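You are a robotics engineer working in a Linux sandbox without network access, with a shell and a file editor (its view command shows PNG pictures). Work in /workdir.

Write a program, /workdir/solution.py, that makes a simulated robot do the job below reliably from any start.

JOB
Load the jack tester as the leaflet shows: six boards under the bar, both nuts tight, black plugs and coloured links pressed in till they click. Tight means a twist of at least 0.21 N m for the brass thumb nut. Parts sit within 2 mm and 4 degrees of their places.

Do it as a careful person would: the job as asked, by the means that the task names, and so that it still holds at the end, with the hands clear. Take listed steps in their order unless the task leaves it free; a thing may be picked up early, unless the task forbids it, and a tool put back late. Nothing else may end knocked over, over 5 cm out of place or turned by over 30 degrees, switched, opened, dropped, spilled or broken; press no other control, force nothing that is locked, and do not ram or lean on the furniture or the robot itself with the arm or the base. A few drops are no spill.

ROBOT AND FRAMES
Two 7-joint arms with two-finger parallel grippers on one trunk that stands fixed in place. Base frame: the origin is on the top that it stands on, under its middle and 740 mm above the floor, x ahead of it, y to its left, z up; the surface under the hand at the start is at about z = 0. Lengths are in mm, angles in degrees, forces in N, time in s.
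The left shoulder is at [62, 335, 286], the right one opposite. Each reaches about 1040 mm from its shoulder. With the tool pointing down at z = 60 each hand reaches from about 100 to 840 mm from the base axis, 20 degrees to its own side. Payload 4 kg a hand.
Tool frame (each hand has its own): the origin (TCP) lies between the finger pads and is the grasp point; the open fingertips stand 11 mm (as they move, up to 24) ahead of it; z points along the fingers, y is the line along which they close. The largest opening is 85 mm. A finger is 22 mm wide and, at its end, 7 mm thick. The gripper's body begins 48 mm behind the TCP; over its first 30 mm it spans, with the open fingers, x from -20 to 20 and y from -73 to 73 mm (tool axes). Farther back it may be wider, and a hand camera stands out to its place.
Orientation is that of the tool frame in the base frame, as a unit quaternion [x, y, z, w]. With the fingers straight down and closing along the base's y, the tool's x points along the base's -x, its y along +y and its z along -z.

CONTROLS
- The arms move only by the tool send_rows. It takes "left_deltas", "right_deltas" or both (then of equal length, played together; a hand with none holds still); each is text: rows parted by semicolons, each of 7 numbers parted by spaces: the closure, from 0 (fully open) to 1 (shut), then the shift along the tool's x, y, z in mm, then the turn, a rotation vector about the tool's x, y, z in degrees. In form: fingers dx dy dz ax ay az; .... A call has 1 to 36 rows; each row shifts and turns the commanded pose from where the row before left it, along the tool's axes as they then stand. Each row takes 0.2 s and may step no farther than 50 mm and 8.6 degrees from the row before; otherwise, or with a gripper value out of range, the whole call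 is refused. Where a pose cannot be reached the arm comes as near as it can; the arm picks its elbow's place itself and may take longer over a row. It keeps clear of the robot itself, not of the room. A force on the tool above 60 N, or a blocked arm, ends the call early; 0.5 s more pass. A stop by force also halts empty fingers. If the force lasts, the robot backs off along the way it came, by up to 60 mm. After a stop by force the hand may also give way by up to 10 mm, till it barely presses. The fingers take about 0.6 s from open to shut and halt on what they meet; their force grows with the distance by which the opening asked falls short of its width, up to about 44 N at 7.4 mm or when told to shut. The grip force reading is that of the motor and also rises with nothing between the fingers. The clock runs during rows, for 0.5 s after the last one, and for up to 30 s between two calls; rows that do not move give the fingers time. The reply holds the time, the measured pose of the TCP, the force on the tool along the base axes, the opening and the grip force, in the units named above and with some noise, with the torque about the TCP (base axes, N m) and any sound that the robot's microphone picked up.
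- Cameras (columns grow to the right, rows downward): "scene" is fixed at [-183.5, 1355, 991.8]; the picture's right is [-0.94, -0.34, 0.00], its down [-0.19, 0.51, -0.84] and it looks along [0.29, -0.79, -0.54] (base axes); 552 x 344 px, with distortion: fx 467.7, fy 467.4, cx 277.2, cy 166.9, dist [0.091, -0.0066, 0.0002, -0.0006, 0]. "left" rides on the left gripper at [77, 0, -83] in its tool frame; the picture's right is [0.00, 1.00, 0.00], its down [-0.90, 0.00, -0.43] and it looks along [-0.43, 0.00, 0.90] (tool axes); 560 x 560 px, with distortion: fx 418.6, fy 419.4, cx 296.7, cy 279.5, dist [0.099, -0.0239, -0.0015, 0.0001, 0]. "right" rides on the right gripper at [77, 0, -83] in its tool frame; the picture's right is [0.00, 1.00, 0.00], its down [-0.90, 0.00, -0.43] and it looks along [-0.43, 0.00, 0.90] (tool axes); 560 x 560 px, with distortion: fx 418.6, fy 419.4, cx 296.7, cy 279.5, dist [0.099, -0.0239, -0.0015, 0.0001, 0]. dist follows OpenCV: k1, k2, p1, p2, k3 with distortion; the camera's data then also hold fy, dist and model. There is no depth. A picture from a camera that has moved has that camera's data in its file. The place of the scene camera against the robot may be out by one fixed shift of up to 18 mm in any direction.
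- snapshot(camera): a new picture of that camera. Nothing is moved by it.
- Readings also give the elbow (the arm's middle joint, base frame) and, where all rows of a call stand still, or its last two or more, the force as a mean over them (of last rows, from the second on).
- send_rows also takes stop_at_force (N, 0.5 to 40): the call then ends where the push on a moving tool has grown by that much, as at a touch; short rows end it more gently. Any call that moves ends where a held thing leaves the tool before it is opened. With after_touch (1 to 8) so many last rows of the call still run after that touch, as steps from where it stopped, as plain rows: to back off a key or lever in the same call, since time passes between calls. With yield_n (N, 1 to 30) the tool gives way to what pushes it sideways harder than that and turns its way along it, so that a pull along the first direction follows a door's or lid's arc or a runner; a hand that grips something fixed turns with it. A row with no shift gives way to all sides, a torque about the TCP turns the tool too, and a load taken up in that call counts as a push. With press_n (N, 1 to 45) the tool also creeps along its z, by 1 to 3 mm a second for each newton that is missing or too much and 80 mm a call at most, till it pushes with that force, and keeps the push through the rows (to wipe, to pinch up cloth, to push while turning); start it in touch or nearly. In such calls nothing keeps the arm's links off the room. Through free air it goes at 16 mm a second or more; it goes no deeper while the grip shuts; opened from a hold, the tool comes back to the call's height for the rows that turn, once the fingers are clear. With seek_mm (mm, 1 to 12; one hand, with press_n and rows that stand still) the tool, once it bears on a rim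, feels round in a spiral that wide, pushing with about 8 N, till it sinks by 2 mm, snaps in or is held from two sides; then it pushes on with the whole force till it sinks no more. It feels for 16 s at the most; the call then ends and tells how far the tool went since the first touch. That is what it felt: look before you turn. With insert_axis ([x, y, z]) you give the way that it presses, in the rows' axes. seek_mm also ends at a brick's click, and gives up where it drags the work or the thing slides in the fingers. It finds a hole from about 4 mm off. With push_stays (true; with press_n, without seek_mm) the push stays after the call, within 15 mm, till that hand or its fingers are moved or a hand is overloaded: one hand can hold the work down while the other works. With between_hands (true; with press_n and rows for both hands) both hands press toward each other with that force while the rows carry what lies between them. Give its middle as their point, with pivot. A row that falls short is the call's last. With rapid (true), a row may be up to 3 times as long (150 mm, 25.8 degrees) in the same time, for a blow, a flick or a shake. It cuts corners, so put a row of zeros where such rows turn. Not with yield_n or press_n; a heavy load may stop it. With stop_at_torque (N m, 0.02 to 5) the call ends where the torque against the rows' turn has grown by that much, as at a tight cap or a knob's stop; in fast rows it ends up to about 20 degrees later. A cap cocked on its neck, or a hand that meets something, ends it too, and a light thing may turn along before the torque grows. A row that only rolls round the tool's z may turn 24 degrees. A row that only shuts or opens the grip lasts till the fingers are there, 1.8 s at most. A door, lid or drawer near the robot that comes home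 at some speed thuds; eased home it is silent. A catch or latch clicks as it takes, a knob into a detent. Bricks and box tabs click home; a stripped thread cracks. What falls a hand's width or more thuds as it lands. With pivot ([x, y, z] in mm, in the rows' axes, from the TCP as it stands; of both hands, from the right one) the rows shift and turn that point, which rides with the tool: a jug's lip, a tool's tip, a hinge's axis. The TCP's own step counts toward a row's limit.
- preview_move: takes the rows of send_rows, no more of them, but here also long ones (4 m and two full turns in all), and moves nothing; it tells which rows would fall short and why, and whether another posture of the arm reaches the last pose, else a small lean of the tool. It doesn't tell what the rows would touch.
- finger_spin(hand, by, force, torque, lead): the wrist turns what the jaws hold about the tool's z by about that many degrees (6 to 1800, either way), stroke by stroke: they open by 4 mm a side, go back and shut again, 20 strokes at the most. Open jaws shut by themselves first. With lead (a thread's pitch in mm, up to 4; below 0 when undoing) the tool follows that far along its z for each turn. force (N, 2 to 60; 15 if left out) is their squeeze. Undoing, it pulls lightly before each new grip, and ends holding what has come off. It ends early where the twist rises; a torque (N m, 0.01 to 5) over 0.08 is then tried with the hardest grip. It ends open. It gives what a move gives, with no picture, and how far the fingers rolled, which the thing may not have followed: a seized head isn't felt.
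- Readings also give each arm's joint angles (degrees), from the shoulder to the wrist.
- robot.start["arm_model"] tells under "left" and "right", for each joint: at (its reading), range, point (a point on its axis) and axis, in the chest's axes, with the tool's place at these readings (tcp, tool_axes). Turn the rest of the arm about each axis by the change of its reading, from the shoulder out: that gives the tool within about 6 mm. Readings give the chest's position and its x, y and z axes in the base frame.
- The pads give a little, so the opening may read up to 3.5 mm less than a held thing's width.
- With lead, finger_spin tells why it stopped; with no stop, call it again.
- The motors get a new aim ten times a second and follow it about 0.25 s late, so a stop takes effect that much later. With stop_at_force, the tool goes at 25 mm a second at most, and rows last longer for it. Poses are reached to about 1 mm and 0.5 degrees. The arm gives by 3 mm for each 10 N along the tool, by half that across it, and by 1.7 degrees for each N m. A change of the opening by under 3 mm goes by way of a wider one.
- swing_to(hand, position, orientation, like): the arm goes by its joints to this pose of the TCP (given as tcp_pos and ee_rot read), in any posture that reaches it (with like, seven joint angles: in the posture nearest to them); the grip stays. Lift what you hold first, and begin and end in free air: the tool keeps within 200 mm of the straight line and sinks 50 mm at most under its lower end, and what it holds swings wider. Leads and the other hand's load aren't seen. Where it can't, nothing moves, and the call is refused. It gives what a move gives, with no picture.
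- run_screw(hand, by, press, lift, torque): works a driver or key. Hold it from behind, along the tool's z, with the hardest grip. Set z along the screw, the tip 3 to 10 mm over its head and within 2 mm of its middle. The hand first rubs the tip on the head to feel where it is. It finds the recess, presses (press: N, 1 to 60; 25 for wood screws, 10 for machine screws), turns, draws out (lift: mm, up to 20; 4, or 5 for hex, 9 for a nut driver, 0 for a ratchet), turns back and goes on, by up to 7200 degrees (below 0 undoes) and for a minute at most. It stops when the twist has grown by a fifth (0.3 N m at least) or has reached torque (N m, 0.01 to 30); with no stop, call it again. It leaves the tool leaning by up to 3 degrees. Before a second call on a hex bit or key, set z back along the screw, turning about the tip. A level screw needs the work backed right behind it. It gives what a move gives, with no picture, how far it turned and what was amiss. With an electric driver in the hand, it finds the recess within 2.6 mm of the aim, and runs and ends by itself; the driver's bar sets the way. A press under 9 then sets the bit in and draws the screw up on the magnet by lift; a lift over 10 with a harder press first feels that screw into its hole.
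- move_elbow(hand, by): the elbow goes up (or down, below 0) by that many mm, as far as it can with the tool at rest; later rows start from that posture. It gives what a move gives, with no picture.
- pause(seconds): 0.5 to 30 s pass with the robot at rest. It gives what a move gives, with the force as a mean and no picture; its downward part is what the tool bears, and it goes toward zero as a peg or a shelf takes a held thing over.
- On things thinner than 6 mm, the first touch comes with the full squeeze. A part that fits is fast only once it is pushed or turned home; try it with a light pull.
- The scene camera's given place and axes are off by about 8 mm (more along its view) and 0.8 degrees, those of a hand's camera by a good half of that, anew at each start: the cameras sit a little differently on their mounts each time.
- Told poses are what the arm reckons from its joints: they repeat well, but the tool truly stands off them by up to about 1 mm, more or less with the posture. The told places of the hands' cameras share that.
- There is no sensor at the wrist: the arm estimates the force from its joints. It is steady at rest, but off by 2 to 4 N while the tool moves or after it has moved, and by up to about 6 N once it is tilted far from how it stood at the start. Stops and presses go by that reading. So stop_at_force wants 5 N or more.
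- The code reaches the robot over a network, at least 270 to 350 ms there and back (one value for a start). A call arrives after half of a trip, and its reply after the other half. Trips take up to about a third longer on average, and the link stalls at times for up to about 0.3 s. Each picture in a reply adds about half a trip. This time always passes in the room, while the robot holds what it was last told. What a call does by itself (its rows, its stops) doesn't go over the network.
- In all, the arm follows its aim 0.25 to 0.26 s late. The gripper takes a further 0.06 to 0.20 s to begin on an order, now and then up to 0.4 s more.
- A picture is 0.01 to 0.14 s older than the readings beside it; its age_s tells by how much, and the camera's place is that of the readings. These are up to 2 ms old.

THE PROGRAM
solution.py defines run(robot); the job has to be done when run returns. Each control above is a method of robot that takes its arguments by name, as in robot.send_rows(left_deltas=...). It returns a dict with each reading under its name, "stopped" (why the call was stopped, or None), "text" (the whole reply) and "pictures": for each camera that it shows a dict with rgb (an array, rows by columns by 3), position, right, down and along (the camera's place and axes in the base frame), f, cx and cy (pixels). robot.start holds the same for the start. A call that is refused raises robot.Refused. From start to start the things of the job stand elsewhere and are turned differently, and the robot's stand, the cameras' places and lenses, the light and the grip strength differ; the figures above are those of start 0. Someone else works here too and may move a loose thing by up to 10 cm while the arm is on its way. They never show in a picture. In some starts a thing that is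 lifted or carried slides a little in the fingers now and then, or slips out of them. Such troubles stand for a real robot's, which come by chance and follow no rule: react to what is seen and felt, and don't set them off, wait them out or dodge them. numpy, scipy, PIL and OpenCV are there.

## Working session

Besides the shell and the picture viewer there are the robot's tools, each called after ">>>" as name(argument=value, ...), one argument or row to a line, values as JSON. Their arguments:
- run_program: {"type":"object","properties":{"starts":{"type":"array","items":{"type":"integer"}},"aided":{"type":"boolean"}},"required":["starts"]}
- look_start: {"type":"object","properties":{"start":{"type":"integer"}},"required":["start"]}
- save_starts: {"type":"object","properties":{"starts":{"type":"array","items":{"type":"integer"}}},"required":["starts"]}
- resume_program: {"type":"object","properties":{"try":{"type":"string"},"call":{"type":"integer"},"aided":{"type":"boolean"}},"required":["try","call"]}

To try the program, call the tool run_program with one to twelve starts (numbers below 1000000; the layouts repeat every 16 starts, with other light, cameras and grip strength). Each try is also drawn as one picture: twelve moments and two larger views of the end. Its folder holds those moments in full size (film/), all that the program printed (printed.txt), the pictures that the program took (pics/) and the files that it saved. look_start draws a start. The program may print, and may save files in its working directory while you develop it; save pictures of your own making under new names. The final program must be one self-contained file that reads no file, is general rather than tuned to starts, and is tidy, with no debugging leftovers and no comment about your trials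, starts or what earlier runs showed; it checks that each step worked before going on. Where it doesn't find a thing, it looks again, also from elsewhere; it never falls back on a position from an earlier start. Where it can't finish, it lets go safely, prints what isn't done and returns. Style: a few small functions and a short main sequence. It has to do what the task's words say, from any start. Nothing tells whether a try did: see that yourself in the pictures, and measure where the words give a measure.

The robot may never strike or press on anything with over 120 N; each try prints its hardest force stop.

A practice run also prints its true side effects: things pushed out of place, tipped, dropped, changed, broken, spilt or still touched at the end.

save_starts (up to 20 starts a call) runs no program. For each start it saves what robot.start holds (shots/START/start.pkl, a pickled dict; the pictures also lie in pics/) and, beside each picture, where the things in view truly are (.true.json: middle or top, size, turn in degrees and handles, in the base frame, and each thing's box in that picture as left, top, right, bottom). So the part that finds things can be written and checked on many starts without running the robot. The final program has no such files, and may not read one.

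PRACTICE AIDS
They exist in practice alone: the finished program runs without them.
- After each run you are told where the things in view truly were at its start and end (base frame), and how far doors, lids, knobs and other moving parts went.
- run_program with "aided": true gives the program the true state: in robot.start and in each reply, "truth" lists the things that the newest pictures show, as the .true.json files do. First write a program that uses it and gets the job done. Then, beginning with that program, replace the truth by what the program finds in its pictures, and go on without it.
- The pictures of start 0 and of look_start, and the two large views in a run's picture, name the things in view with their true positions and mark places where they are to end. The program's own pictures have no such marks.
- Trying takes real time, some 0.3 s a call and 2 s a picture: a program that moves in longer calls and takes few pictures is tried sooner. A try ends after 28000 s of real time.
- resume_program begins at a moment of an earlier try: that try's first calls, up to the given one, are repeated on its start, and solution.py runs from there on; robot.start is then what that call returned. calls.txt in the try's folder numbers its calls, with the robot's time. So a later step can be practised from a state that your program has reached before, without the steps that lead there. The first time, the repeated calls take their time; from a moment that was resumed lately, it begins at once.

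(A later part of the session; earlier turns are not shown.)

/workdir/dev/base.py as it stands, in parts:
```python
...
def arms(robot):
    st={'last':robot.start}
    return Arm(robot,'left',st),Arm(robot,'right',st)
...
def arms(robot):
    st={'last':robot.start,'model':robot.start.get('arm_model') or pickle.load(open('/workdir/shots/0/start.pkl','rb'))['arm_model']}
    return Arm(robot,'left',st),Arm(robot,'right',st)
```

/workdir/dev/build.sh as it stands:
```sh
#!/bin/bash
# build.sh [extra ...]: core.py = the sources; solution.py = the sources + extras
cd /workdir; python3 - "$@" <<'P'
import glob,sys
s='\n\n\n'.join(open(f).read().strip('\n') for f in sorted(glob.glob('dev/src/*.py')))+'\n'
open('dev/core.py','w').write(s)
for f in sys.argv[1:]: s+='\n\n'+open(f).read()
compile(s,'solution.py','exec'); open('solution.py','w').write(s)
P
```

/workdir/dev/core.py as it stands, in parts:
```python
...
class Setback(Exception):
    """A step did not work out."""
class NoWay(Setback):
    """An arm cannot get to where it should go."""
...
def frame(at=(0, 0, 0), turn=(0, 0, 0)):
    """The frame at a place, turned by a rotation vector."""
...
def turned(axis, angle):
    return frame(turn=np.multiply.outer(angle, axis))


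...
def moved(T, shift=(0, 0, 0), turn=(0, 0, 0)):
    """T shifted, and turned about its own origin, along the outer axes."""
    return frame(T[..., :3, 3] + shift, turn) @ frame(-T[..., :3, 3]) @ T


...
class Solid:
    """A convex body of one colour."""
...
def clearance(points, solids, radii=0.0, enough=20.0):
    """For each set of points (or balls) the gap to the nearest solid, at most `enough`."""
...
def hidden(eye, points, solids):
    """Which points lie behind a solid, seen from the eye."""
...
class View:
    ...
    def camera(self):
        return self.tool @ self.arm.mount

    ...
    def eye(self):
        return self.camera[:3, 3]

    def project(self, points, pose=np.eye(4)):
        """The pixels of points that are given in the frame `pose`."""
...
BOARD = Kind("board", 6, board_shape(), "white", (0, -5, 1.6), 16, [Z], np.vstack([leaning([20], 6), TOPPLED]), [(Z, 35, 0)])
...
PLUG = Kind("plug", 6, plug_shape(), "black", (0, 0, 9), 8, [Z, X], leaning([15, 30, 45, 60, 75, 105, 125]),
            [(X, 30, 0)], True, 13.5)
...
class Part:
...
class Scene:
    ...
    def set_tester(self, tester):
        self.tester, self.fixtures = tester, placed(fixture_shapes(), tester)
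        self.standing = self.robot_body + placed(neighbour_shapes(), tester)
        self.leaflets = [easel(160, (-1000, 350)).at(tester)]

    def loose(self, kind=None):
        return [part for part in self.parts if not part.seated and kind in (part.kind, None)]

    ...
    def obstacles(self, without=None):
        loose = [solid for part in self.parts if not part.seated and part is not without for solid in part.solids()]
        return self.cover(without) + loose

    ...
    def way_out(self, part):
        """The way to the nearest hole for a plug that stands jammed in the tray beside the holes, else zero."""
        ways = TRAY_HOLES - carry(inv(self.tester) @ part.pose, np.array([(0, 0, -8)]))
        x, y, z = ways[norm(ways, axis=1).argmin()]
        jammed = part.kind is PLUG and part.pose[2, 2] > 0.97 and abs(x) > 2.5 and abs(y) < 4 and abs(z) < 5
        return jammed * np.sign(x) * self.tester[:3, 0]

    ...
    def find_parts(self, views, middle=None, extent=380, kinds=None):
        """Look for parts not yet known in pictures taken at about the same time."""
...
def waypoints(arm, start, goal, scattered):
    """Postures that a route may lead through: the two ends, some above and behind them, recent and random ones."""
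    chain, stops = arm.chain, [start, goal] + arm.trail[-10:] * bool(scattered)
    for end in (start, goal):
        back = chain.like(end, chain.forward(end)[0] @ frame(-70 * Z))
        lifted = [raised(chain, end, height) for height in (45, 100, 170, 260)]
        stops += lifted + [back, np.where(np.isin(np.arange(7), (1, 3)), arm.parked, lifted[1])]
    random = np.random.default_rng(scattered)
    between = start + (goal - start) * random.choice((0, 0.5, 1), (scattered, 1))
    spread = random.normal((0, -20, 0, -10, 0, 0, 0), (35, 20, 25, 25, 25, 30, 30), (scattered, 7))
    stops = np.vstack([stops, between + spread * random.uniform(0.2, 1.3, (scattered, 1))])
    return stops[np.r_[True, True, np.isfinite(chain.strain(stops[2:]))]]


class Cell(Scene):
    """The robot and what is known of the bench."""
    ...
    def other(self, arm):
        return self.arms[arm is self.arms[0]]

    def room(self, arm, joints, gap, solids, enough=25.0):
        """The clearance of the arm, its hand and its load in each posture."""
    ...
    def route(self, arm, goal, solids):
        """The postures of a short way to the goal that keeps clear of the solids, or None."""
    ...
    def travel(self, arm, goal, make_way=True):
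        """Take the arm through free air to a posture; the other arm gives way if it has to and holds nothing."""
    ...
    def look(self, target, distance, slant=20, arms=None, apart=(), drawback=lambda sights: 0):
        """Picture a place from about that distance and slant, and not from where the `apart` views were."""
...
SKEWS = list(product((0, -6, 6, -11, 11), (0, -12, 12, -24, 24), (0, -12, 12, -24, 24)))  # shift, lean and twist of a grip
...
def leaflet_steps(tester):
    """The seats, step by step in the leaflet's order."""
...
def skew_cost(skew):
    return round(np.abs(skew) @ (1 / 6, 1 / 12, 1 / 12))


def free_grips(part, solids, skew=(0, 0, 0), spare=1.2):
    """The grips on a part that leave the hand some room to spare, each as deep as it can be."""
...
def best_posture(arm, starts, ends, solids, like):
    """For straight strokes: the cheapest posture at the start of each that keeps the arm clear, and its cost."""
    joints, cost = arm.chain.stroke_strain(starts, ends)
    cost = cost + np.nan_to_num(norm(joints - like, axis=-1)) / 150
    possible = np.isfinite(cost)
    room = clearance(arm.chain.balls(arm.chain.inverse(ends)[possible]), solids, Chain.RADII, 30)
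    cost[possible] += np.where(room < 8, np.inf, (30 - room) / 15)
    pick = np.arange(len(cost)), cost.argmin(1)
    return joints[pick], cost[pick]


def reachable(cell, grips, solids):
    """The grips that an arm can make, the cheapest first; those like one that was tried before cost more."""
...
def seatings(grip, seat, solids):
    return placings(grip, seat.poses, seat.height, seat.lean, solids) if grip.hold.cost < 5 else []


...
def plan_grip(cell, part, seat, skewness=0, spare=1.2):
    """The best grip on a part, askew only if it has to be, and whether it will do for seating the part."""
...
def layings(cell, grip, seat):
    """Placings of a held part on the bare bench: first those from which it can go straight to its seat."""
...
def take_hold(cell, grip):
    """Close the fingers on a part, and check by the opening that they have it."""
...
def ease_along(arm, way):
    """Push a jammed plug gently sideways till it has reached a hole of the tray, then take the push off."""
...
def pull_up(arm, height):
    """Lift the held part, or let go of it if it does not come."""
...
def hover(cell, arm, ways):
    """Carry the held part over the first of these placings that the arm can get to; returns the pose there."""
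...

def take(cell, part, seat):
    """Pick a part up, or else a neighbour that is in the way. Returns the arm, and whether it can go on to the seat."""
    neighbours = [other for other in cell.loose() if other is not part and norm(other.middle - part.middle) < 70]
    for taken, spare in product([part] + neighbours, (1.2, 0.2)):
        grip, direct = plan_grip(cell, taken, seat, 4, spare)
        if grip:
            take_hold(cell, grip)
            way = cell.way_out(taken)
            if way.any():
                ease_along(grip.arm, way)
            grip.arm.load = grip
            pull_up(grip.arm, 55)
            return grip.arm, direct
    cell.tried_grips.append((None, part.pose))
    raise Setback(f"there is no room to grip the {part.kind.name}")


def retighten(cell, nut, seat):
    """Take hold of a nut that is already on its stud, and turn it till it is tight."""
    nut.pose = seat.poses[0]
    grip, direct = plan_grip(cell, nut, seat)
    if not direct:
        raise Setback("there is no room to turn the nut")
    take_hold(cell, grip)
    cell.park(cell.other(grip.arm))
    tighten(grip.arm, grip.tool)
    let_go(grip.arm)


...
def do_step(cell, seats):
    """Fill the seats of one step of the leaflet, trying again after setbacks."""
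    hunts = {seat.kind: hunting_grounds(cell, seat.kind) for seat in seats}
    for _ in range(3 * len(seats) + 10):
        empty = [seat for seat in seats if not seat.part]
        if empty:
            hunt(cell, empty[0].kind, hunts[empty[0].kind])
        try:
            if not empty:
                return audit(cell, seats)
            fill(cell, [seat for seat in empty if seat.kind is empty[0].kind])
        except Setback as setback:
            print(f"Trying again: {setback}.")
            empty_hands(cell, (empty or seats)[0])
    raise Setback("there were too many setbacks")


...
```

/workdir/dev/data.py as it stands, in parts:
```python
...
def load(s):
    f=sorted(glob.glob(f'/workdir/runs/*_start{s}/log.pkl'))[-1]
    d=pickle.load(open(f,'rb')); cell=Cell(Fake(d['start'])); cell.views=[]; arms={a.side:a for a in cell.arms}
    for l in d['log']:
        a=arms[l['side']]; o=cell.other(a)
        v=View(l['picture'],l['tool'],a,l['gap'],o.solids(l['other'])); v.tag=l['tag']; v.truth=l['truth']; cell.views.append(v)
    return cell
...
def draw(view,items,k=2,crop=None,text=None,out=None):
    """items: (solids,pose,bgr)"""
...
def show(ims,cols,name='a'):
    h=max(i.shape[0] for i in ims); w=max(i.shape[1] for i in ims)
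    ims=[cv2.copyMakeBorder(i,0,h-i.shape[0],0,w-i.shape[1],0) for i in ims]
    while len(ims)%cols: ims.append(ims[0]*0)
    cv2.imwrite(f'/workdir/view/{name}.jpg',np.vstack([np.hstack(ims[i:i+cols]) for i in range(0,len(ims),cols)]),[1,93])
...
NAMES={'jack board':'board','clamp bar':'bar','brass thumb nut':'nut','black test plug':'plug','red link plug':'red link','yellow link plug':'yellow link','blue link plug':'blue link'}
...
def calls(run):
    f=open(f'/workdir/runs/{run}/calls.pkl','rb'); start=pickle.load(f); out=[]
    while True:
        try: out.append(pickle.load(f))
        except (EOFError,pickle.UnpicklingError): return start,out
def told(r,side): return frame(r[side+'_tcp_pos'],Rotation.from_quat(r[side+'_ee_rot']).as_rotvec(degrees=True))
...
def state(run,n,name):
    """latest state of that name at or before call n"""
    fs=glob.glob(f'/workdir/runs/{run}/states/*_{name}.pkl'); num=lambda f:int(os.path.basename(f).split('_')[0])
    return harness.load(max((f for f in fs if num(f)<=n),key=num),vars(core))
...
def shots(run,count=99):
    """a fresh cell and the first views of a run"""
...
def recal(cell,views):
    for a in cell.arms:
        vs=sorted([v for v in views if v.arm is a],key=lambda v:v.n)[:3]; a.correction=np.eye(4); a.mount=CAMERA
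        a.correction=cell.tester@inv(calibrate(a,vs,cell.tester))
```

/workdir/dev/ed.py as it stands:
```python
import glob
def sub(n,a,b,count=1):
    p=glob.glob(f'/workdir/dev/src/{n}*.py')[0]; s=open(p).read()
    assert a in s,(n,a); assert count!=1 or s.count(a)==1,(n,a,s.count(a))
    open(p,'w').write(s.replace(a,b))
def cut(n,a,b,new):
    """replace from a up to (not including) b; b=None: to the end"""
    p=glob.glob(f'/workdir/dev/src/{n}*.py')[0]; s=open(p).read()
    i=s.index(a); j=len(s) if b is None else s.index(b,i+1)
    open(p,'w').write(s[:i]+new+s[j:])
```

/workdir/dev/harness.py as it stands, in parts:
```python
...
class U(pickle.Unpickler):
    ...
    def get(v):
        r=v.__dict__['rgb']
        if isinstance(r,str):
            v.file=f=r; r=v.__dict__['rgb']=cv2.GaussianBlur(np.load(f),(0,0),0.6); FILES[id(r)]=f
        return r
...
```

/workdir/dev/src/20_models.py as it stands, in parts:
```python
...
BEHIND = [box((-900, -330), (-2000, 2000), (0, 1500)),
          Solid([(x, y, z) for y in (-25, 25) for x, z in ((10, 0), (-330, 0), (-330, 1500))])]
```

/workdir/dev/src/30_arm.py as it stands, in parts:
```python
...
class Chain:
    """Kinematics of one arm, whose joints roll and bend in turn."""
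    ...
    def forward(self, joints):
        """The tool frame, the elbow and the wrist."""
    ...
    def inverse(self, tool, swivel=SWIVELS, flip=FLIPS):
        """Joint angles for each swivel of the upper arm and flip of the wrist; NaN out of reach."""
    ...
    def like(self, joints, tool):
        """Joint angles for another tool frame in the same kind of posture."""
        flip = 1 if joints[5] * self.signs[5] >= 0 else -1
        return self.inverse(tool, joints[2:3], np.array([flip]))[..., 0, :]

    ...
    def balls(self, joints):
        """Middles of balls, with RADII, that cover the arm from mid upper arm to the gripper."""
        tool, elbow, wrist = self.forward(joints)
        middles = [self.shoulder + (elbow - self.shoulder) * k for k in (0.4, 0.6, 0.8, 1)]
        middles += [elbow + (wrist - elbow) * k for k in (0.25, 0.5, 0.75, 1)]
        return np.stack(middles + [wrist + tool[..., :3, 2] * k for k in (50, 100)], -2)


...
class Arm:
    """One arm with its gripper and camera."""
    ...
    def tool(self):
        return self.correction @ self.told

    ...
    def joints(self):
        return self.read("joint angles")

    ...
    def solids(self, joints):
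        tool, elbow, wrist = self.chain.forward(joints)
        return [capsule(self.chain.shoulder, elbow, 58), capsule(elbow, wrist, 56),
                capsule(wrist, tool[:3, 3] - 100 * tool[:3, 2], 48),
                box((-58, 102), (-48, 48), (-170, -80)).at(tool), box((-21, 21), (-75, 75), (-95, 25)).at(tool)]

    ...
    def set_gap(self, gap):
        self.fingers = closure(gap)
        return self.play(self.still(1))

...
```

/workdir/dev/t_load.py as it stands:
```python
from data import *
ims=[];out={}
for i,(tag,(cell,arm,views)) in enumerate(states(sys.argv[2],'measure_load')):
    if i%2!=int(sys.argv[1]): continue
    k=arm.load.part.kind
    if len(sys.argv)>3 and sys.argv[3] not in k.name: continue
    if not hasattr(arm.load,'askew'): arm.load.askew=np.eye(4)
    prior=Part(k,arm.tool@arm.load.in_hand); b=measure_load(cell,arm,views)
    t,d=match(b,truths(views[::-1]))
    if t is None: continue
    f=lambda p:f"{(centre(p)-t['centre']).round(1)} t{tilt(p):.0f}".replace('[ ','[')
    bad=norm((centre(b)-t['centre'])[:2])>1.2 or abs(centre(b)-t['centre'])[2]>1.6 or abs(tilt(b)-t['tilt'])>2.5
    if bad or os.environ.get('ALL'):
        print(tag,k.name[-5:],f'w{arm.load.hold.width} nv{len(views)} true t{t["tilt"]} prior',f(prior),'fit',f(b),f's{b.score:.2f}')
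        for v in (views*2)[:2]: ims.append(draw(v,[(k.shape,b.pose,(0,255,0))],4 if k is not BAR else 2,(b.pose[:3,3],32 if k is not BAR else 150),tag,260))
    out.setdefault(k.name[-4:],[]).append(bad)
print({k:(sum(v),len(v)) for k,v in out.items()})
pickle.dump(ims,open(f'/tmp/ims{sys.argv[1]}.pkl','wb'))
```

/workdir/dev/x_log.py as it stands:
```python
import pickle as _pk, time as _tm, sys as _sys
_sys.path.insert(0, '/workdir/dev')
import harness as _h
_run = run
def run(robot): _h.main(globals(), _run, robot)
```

```bash
cd /workdir/dev && cat > t_a.py <<'E'
from data import *
cell,seats=state('010_start6',32,'fill')
cell.tried_grips=[]; cell.standing=cell.standing+BEHIND
for a in cell.arms: a.trail=[]; a.readings[a.side+'_joint angles']=a.parked
p=min(cell.loose(BOARD),key=lambda p:p.pose[0,3]); solids=cell.obstacles(p)
gs=reachable(cell,free_grips(p,solids),solids); print(len(gs))
for g in gs[:12]:
    o=cell.other(g.arm); g.arm.readings[g.arm.side+'_finger_gap']=g.gap
    print(g.arm.side,round(g.cost,1),g.joints.round(),[cell.room(g.arm,g.joints[None],g.gap,s,60)[0].round() for s in (solids,o.solids(o.joints),BEHIND)],cell.route(g.arm,g.joints,solids+o.solids(o.joints)) is not None)
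cell,seats=state('014_start12',36,'fill')
print([(p.kind.name,p.pose[:3,3].round().tolist()) for p in cell.loose(PLUG)])
E
python3 t_a.py
```

```text
108
right 2.3 [ 77.  44.   0.  82. -18.  58. -72.] [np.float64(12.0), np.float64(47.0), np.float64(60.0)] True
right 2.3 [ 77.  41.   0.  88. -19.  51. -85.] [np.float64(28.0), np.float64(55.0), np.float64(60.0)] True
right 2.3 [ 78.  39.   0.  93. -20.  44. -99.] [np.float64(31.0), np.float64(59.0), np.float64(60.0)] True
right 2.4 [  79.   36.    0.   98.  -19.   37. -115.] [np.float64(34.0), np.float64(60.0), np.float64(60.0)] True
right 2.4 [98. 40.  0. 91. 20. 47. 93.] [np.float64(13.0), np.float64(46.0), np.float64(47.0)] False
right 2.5 [ 96.  37.   0.  96.  20.  40. 108.] [np.float64(25.0), np.float64(53.0), np.float64(58.0)] True
right 2.5 [  82.   35.    0.  102.  -15.   32. -135.] [np.float64(38.0), np.float64(60.0), np.float64(60.0)] True
right 2.5 [ 94.  35.   0. 100.  17.  34. 126.] [np.float64(27.0), np.float64(55.0), np.float64(55.0)] True
right 2.6 [ 91.  34.   0. 103.  11.  29. 149.] [np.float64(29.0), np.float64(58.0), np.float64(50.0)] True
right 2.7 [ 66.  44.   0.  90. -38.  54. -62.] [np.float64(45.0), np.float64(60.0), np.float64(60.0)] True
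right 2.7 [ 67.  50.   0.  78. -32.  65. -56.] [np.float64(43.0), np.float64(60.0), np.float64(60.0)] True
right 2.7 [ 67.  40.   0. 101. -47.  42. -66.] [np.float64(48.0), np.float64(60.0), np.float64(60.0)] True
[('plug', [143.0, -141.0, 6.0]), ('plug', [442.0, -154.0, 7.0]), ('plug', [402.0, -403.0, 7.0]), ('plug', [437.0, -473.0, 7.0]), ('plug', [92.0, -529.0, 9.0])]
```

```bash
cd /workdir/dev && ls ../runs/014_start12 ../shots; cat > t_a.py <<'E'
from data import *
allT={}
for run in sorted(os.listdir('/workdir/runs')):
    s=int(run.split('start')[1])%16
    try: start,cs=calls(run)
    except Exception: continue
    L=allT.setdefault(s,[])
    for r in [start]+[c[2] for c in cs[:40] if not isinstance(c[2],str)]:
        for t in r.get('truth') or []:
            if t['name'] in NAMES and not any(norm(np.subtract(t['centre'],u['centre']))<8 for u in L): L.append(t)
for f in glob.glob('/workdir/shots/*/pics/*.true.json')+glob.glob('/workdir/shots/*/*.true.json'):
    s=int(f.split('/')[3])%16; L=allT.setdefault(s,[]); d=json.load(open(f))
    for t in (d if isinstance(d,list) else d.get('things',[])):
        if t['name'] in NAMES and not any(norm(np.subtract(t['centre'],u['centre']))<8 for u in L): L.append(t)
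pickle.dump(allT,open('/tmp/allT.pkl','wb'))
for s in sorted(allT): print(s,len(allT[s]),[(NAMES[t['name']],t['centre'],t['yaw'],t['tilt']) for t in allT[s] if t['centre'][0]<60])
E
python3 t_a.py
```

```text
../runs/014_start12:
calls.pkl
calls.txt
film
film.png
pics
printed.txt
raw
solution.py
states
trace.txt

../shots:
0
1
10
11
12
13
14
15
2
3
4
5
6
7
8
9
0 18 []
1 16 []
2 18 []
3 18 []
4 17 []
5 18 []
6 18 []
7 18 []
8 18 [('board', [53.0, 172.0, 9.0], 63.0, 0)]
9 16 []
10 17 []
11 19 [('blue link', [55.0, 82.0, 20.0], -75.0, 0)]
12 17 [('board', [25.0, -142.0, 9.0], -145.0, 0), ('plug', [-21.0, -316.0, 7.0], -148.0, 90)]
13 17 []
14 19 []
15 18 []
```

```bash
cd /workdir/dev && cat > t_a.py <<'E'
from data import *
cell,seats=state('014_start12',36,'fill')
cell.tried_grips=[]; cell.standing=cell.standing+BEHIND
for a in cell.arms: a.trail=[]; a.readings[a.side+'_joint angles']=a.parked
for yaw in (-148,-58,32,122):
  p=Part(PLUG,frame((-21,-316,6.5),yaw*Z)@turned(Y,90)); solids=cell.obstacles(p)
  for spare in (1.2,.2):
    fg=[g for sk in SKEWS if skew_cost(sk)<=2 for g in free_grips(p,solids,sk,spare)]
    gs=reachable(cell,fg,solids); print(yaw,spare,len(fg),len(gs))
    for g in gs[:3]:
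        o=cell.other(g.arm); g.arm.readings[g.arm.side+'_finger_gap']=g.gap
        print('  ',g.arm.side,g.hold.width,round(g.cost,1),g.joints.round(),[int(cell.room(g.arm,g.joints[None],g.gap,s,60)[0]) for s in (solids,o.solids(o.joints),BEHIND)],cell.route(g.arm,g.joints,solids+o.solids(o.joints)) is not None)
ims=[]
for run in ('014_start12','010_start12'):
    c,vs=shots(run,400)
    P=np.array([[-21.,-316,7]])
    good=[v for v in vs if ((v.project(P)>10)&(v.project(P)<550)).all() and (P[0]-v.eye)@v.camera[:3,2]>0 and not hidden(v.eye,P,c.robot_body[:3]+c.robot_body[5:]+v.blockers)[0]]
    print(run,[v.n for v in good])
    ims+=[draw(v,[],3,(P[0],130),str(v.n),400) for v in good[:3]]
im=cv2.imread('/workdir/shots/12/pics/000_scene.png'); ims.append(im)
show(ims,3)
E
python3 t_a.py; ls ../runs/014_start12/film
```

```text
-148 1.2 79 55
   right 13 3.8 [-157.   42.    0.  125.    8.   58.    3.] [16, 60, 16] True
   right 13 4.5 [-157.   42.    0.  125.    8.   58.    2.] [20, 60, 20] True
   right 13 4.6 [-157.   42.    0.  125.    8.   58.    3.] [16, 60, 16] True
-148 0.2 172 117
   right 13 3.4 [-157.   42.    0.  125.    8.   58.    2.] [16, 60, 16] True
   right 13 4.2 [-157.   42.    0.  125.    8.   58.    2.] [20, 60, 20] True
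   right 13 4.2 [-157.   42.    0.  125.    8.   58.    2.] [16, 60, 16] True
-58 1.2 0 0
-58 0.2 6 5
   right 43 11.9 [-153.   44.   25.  125.   -9.   59.   21.] [-9, 60, -9] False
   right 43 12.7 [-153.   44.   25.  125.   -9.   59.   21.] [-9, 60, -9] False
   right 43 12.8 [-136.   53.   50.  125.  -23.   65. -137.] [-9, 60, -9] False
32 1.2 1 0
32 0.2 5 8
   right 43 12.4 [146.  42.   0. 125.  -6.  58.  -2.] [38, 60, 49] False
   right 43 13.2 [146.  42.   0. 125.  -6.  58.  -2.] [35, 60, 49] False
   left 43 13.5 [ 97.  67. -50.  84.  94.  85.  46.] [0, 60, 0] False
122 1.2 51 56
   left 13 4.2 [ 91.  50. -25.  77.  39.  52. 108.] [8, 37, 40] False
   left 13 4.5 [ 91.  50. -25.  76.  39.  52. 109.] [4, 33, 42] False
   left 13 4.6 [ 84.  56. -50.  92.  84.  63.  70.] [23, 60, 29] False
122 0.2 137 157
   left 13 3.5 [ 91.  50. -25.  77.  39.  52. 108.] [8, 38, 40] False
   left 13 3.7 [ 91.  50. -25.  76.  39.  52. 108.] [4, 34, 42] False
   left 13 4.1 [ 91.  50. -25.  76.  39.  52. 108.] [4, 34, 42] False
014_start12 [2, 4, 17, 249, 260, 265, 303, 379]
010_start12 [2, 4, 16, 53, 63, 120, 127, 249, 258, 429, 444, 520, 540, 650, 654, 656, 658, 660, 662, 664, 879, 890, 898, 907, 924]
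00_0s.png
01_44s.png
02_111s.png
03_164s.png
04_239s.png
05_332s.png
06_458s.png
07_638s.png
08_900s.png
09_1058s.png
10_1238s.png
11_1428s.png
```

View /workdir/runs/014_start12/film.png

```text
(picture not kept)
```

```bash
cd /workdir/dev && cat > t_a.py <<'E'
from data import *
ims=[]
for run,ns in (('014_start12',(17,249,303,379)),('010_start12',(63,429,654,890))):
    c,vs=shots(run,400); P=np.array([[-21.,-316,7]])
    col=[Solid(s.points,'black') for s in c.arms[1].column[:2]]
    ims+=[draw(v,[(col[:1],np.eye(4),(0,255,0)),(col[1:],np.eye(4),(0,255,255))],3,(P[0],110),str(v.n),380) for v in vs if v.n in ns]
im=cv2.imread('/workdir/runs/014_start12/film/11_1428s.png'); print(im.shape); h,w=im.shape[:2]
ims[-1]=cv2.resize(im[int(h*.25):int(h*.25)+w//5,int(w*.62):int(w*.82)],(380,380),interpolation=cv2.INTER_CUBIC)
show(ims,4)
E
python3 t_a.py
```

```text
(400, 640, 3)
```

View /workdir/view/a.jpg

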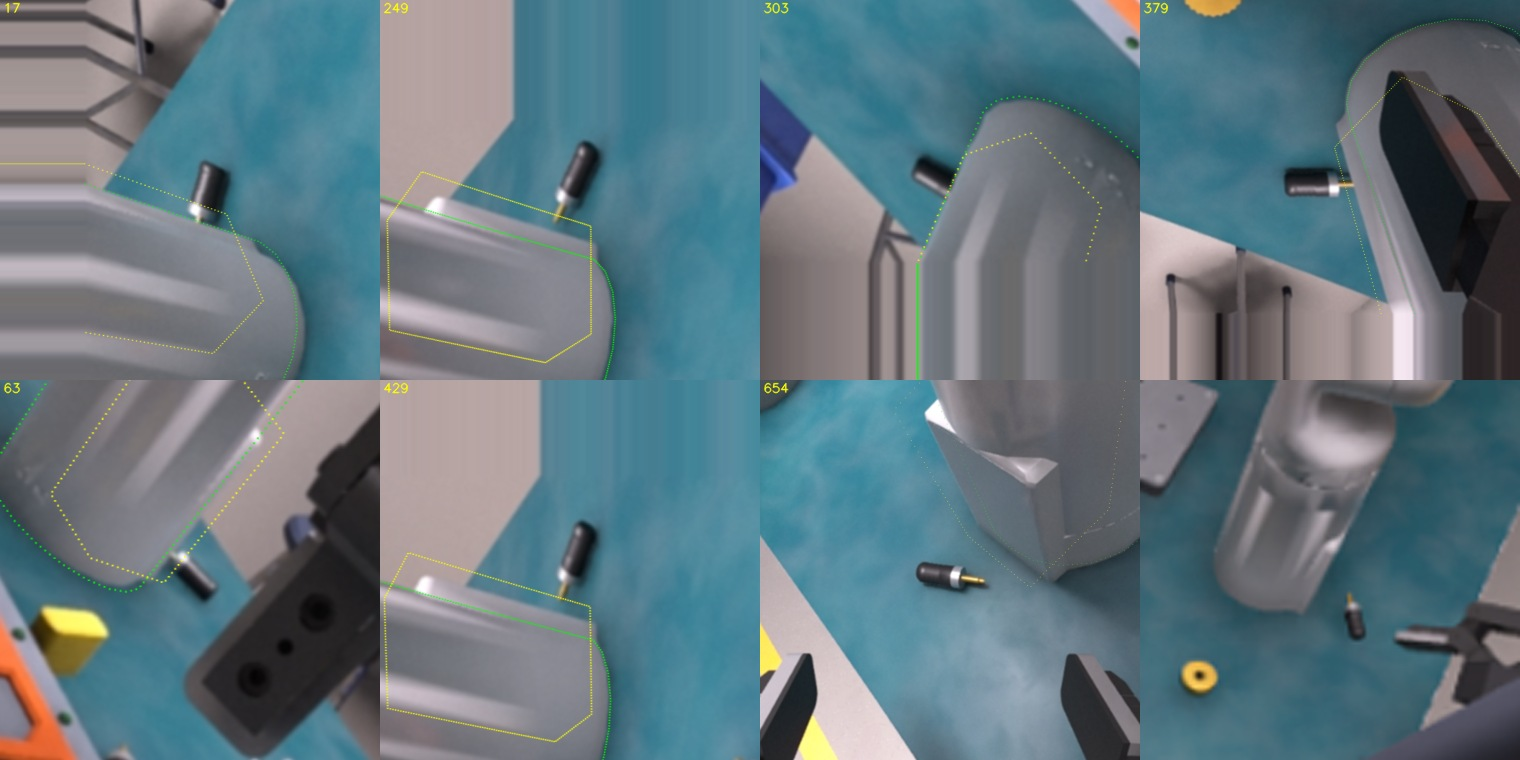

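```bash
cd /workdir/dev && cat > t_a.py <<'E'
from data import *
cell,seats=state('014_start12',36,'fill')
cell.tried_grips=[]; cell.standing=cell.standing+BEHIND
for a in cell.arms: a.trail=[]; a.readings[a.side+'_joint angles']=a.parked
c2,seats=state('010_start12',700,'fill'); p=min(c2.loose(PLUG),key=lambda p:p.pose[0,3]); print(p.pose[:3,3],p.pose[:3,2],p.score)
if p.pose[0,3]>0:
    c,vs=shots('010_start12',400); c.set_tester(cell.tester); recal(c,vs[1:]); c.find_parts([v for v in vs if v.n in(654,656,658)],np.array([-21,-316,7.]),90,[PLUG]); p=c.parts[0]; print(p.pose[:3,3],p.pose[:3,2],p.score)
pickle.dump(p.pose,open('/tmp/p12.pkl','wb'))
solids=cell.obstacles(p)
for spare in (1.2,):
    fg=[g for sk in SKEWS if skew_cost(sk)<=2 for g in free_grips(p,solids,sk,spare)]
    gs=reachable(cell,fg,solids); print(spare,len(fg),len(gs))
    for g in [g for g in gs if g.arm.side=='left'][:5]+[g for g in gs if g.arm.side=='right'][:5]:
        o=cell.other(g.arm); g.arm.readings[g.arm.side+'_finger_gap']=g.gap
        print('  ',g.arm.side,g.hold.width,round(g.cost,1),g.joints.round(),[int(cell.room(g.arm,g.joints[None],g.gap,s,60)[0]) for s in (solids,o.solids(o.joints),BEHIND)],cell.route(g.arm,g.joints,solids+o.solids(o.joints)) is not None)
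E
python3 t_a.py
```

```text
[ -21.63 -315.27    6.43] [-0.53  0.85 -0.  ] 0
1.2 61 64
   left 13 4.0 [ 91.  50. -25.  76.  39.  52. 109.] [4, 34, 42] False
   left 13 4.2 [ 91.  50. -25.  77.  39.  52. 108.] [9, 38, 40] False
   left 13 4.3 [ 91.  50. -25.  76.  39.  52. 109.] [4, 34, 42] False
   left 13 4.6 [ 84.  56. -50.  92.  84.  63.  70.] [23, 60, 29] False
   left 13 4.7 [  84.   56.  -50.   92.   84.   63. -110.] [14, 43, 29] False
   right 13 5.2 [150.  43.  25. 126. -21.  62.  16.] [-2, 60, -2] False
   right 13 5.9 [150.  43.  25. 126. -21.  62.  16.] [-2, 60, -2] False
   right 13 6.4 [ 150.   43.   25.  126.  -21.   62. -164.] [-2, 60, -2] False
   right 13 6.4 [150.  44.  25. 125. -21.  63.  16.] [-6, 60, -6] False
   right 13 6.6 [145.  42.   0. 123.  -5.  60.  -2.] [41, 60, 44] False
```

```bash
cd /workdir/dev && cat > t_a.py <<'E'
from data import *
cell,seats=state('014_start12',36,'fill')
cell.tried_grips=[]; cell.standing=cell.standing+BEHIND
for a in cell.arms: a.trail=[]; a.readings[a.side+'_joint angles']=a.parked;  a.readings[a.side+'_finger_gap']=23
for a,q in zip(cell.arms,([ 84,56,-50,92,84,63,70.],[145,42,0,123,-5,60,-2.])):
    o=cell.other(a); solids=cell.obstacles()+o.solids(o.joints); q=np.array(q)
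    st=waypoints(a,a.joints,q,0)
    for s,r in zip(st,cell.room(a,st,23,solids,99)):
        f=lambda e:int(cell.room(a,np.linspace(s,e,60),23,solids,99).min())
        print(s.round(),a.chain.forward(s)[0][:3,3].round(),int(r),f(st[0]),f(st[1]))
    print(cell.route(a,q,solids))
E
python3 t_a.py
```

```text
[-80.  -3.   0. 112.   0.  71.   0.] [109. 601. 294.] 38 38 -16
[ 84.  56. -50.  92.  84.  63.  70.] [ -45. -271.   89.] 23 -16 23
[-80.  -5.   0. 105.   0.  80.   0.] [109. 601. 339.] 40 38 -19
[-80.  -5.   0.  96.   0.  90.   0.] [109. 601. 394.] 40 38 -20
[-80.  -4.   0.  82.   0. 103.   0.] [109. 601. 464.] 39 38 -26
[-80. -46.   0. 112.   0.  71.   0.] [ 95. 521. 481.] 24 24 -29
[-80.  -5.   0. 101.   0.  84.   0.] [109. 601. 364.] 40 38 -18
[-80.  -3.   0. 112.   0.  90.   0.] [ 92. 503. 311.] 38 38 -15
[ 84.  51. -50.  90.  78.  64.  76.] [ -45. -271.  134.] 19 -26 18
[ 84.  46. -50.  87.  70.  66.  83.] [ -45. -271.  189.] 21 -31 19
[ 84.  40. -50.  81.  63.  70.  92.] [ -45. -271.  259.] 18 -28 17
[ 86.  36. -50.  69.  56.  79. 103.] [ -45. -271.  349.] 11 -30 5
[ 86.  47. -50.  94.  75.  64.  73.] [ -64. -241.  149.] 0 -13 0
[ 84.  -3. -50. 112.  70.  66.  83.] [  -7. -104.  476.] -39 -39 -72
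None
[-80.  -3.  -0. 112.  -0.  71.  -0.] [ 109. -601.  294.] 38 38 -68
[145.  42.   0. 123.  -5.  60.  -2.] [ -73. -267.   76.] 43 -68 43
[-80.  -5.   0. 105.   0.  80.   0.] [ 109. -601.  339.] 40 38 -69
[-80.  -5.   0.  96.   0.  90.   0.] [ 109. -601.  394.] 40 38 -71
[-80.  -4.   0.  82.   0. 103.   0.] [ 109. -601.  464.] 39 38 -66
[-80. -46.  -0. 112.  -0.  71.  -0.] [  95. -521.  481.] 24 24 -70
[-80.  -5.   0. 101.   0.  84.   0.] [ 109. -601.  364.] 40 38 -71
[-80.  -3.   0. 112.   0.  90.   0.] [  92. -503.  311.] 38 38 -68
[145.  35.   0. 122.  -5.  68.  -3.] [ -73. -267.  121.] 43 -65 43
[145.  27.   0. 120.  -4.  78.  -4.] [ -73. -267.  176.] 44 -66 41
[145.  19.   0. 115.  -4.  91.  -5.] [ -73. -267.  246.] 44 -68 35
[145.  11.   0. 106.  -5. 108.  -6.] [ -73. -267.  336.] 44 -56 24
[144.  38.   0. 113.  -4.  74.  -3.] [-110. -234.  126.] 6 -70 6
[145.  -3.   0. 112.  -4.  78.  -4.] [-151. -212.  297.] 37 -32 36
None
```

```bash
cd /workdir/dev && python3 - <<'E'
from ed import *
sub('60','''        stops += lifted + [back, np.where(np.isin(np.arange(7), (1, 3)), arm.parked, lifted[1])]''',
'''        tucked = np.r_[end[0], np.array([-18, 0, 105, 0, 93]) * chain.signs[1:6], end[6]]
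        stops += lifted + [back, tucked, np.where(np.isin(np.arange(7), (1, 3)), arm.parked, lifted[1])]''')
sub('70','''    room = clearance(arm.chain.balls(arm.chain.inverse(ends)[possible]), solids, Chain.RADII, 30)
''','''    postures = np.stack([joints[possible], arm.chain.inverse(ends)[possible]])
    room = clearance(arm.chain.balls(postures), solids, Chain.RADII, 30).min(0)
''')
cut('90','def take(','def retighten','''def grasp(cell, part, seat, spare):
    """Close a hand on a part in the best grip that an arm can get to, if any; returns what plan_grip does."""
    for _ in range(10):
        grip, direct = plan_grip(cell, part, seat, 4, spare)
        with suppress(NoWay):
            if grip:
                take_hold(cell, grip)
            return grip, direct
    return None, False


def take(cell, part, seat):
    """Pick a part up, or else a neighbour that is in the way. Returns the arm, and whether it can go on to the seat."""
    neighbours = [other for other in cell.loose() if other is not part and norm(other.middle - part.middle) < 70]
    for taken, spare in product([part] + neighbours, (1.2, 0.2)):
        grip, direct = grasp(cell, taken, seat, spare)
        if grip:
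            way = cell.way_out(taken)
            if way.any():
                ease_along(grip.arm, way)
            grip.arm.load = grip
            pull_up(grip.arm, 55)
            return grip.arm, direct
    cell.tried_grips.append((None, part.pose))
    raise Setback(f"there is no room to grip the {part.kind.name}")


''')
sub('90','range(3 * len(seats) + 10)','range(4 * len(seats) + 12)')
E
./build.sh dev/x_log.py
cat >> data.py <<'E'
def dry(cell):
    """make the arms move without a robot"""
    def put(a,q):
        T=a.chain.forward(q)[0]; a.readings.update({a.side+'_joint angles':q,a.side+'_tcp_pos':T[:3,3],a.side+'_ee_rot':Rotation.from_matrix(T[:3,:3]).as_quat()})
    def swing(a,s,q): put(a,q); print('   swing',a.side,q.round().astype(int),a.told[:3,3].round())
    Arm.swing=swing; Arm.set_gap=lambda a,g:a.readings.update({a.side+'_finger_gap':g})
    class V:
        def __init__(s,a): s.eye=(a.tool@a.mount)[:3,3]
    Cell.snap=lambda c,a:V(a)
    return put
E
cat > t_a.py <<'E'
from data import *
cell,seats=state('014_start12',36,'fill')
cell.tried_grips=[]; cell.standing=cell.standing+BEHIND; put=dry(cell)
for a in cell.arms: a.trail=[]; put(a,a.parked)
p=Part(PLUG,pickle.load(open('/tmp/p12.pkl','rb'))); cell.parts.append(p); vs=[]
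for _ in range(2):
    t=time.time(); vs.append(cell.look(p.middle,170,30,apart=vs)); print('eye',vs[-1].eye-p.middle,time.time()-t)
def th(cell,g):
    cell.tried_grips.append((g.arm,g.tool)); g.arm.set_gap(g.gap); print('try',g.arm.side,g.cost,g.joints.round(),time.time()-t); cell.travel(g.arm,g.joints)
core.take_hold=th
seat=leaflet_steps(cell.tester)[3][0]
g,d=grasp(cell,p,seat,1.2); print(d)
g.arm.load=g; put(g.arm,g.arm.chain.like(g.joints,moved(g.tool,55*Z)))
hover(cell,g.arm,seatings(g,seat,cell.obstacles(p)) if d else layings(cell,g,seat))
E
python3 t_a.py
```

```text
   swing right [-153   32    0  131   12   54 -121] [ -77. -344.   97.]
eye [-109.99   -0.49  191.68] 0.03632640838623047
   swing right [-151   27    0  122    9   70 -119] [-109. -373.  152.]
   swing right [  79   32    0  126  -10   68 -122] [  33. -198.  136.]
   swing right [  81   39    0  136  -14   51 -119] [  12. -244.   87.]
eye [123.48  70.71 169.58] 0.1039266586303711
try left 5.048194557345707 [ 84.  56. -50.  92.  84.  63.  70.] 0.1796402931213379
   swing right [ -80   -3    0  112    0   71 -119] [ 109. -601.  294.]
try left 9.048194557345706 [ 84.  56. -50.  92.  84.  63.  70.] 1.1734344959259033
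try left 8.553669526105729 [ 76.  74. -80.  92. 103.  90.  70.] 2.3924639225006104
   swing left [ 75  11 -11  98  17  86  28] [169.  40. 309.]
   swing left [ 76  74 -80  92 103  90  70] [ -52. -267.   88.]
True
   swing left [ 76  67 -80  90  96  89  74] [ -52. -267.  143.]
   swing left [ 30  -3   0 112 -45  92 143] [116.  43. 400.]
   swing left [ 30  54   0  90 -45  84 152] [267. -46. 121.]
```

```bash
cd /workdir && echo 5400 > dev/limit && rm -f STOP && dev/build.sh dev/x_log.py
df -h /workdir | tail -1; du -sh runs
```

```text
/dev/vda        252G  8.0G   74G  10% /
6.6G	runs
```

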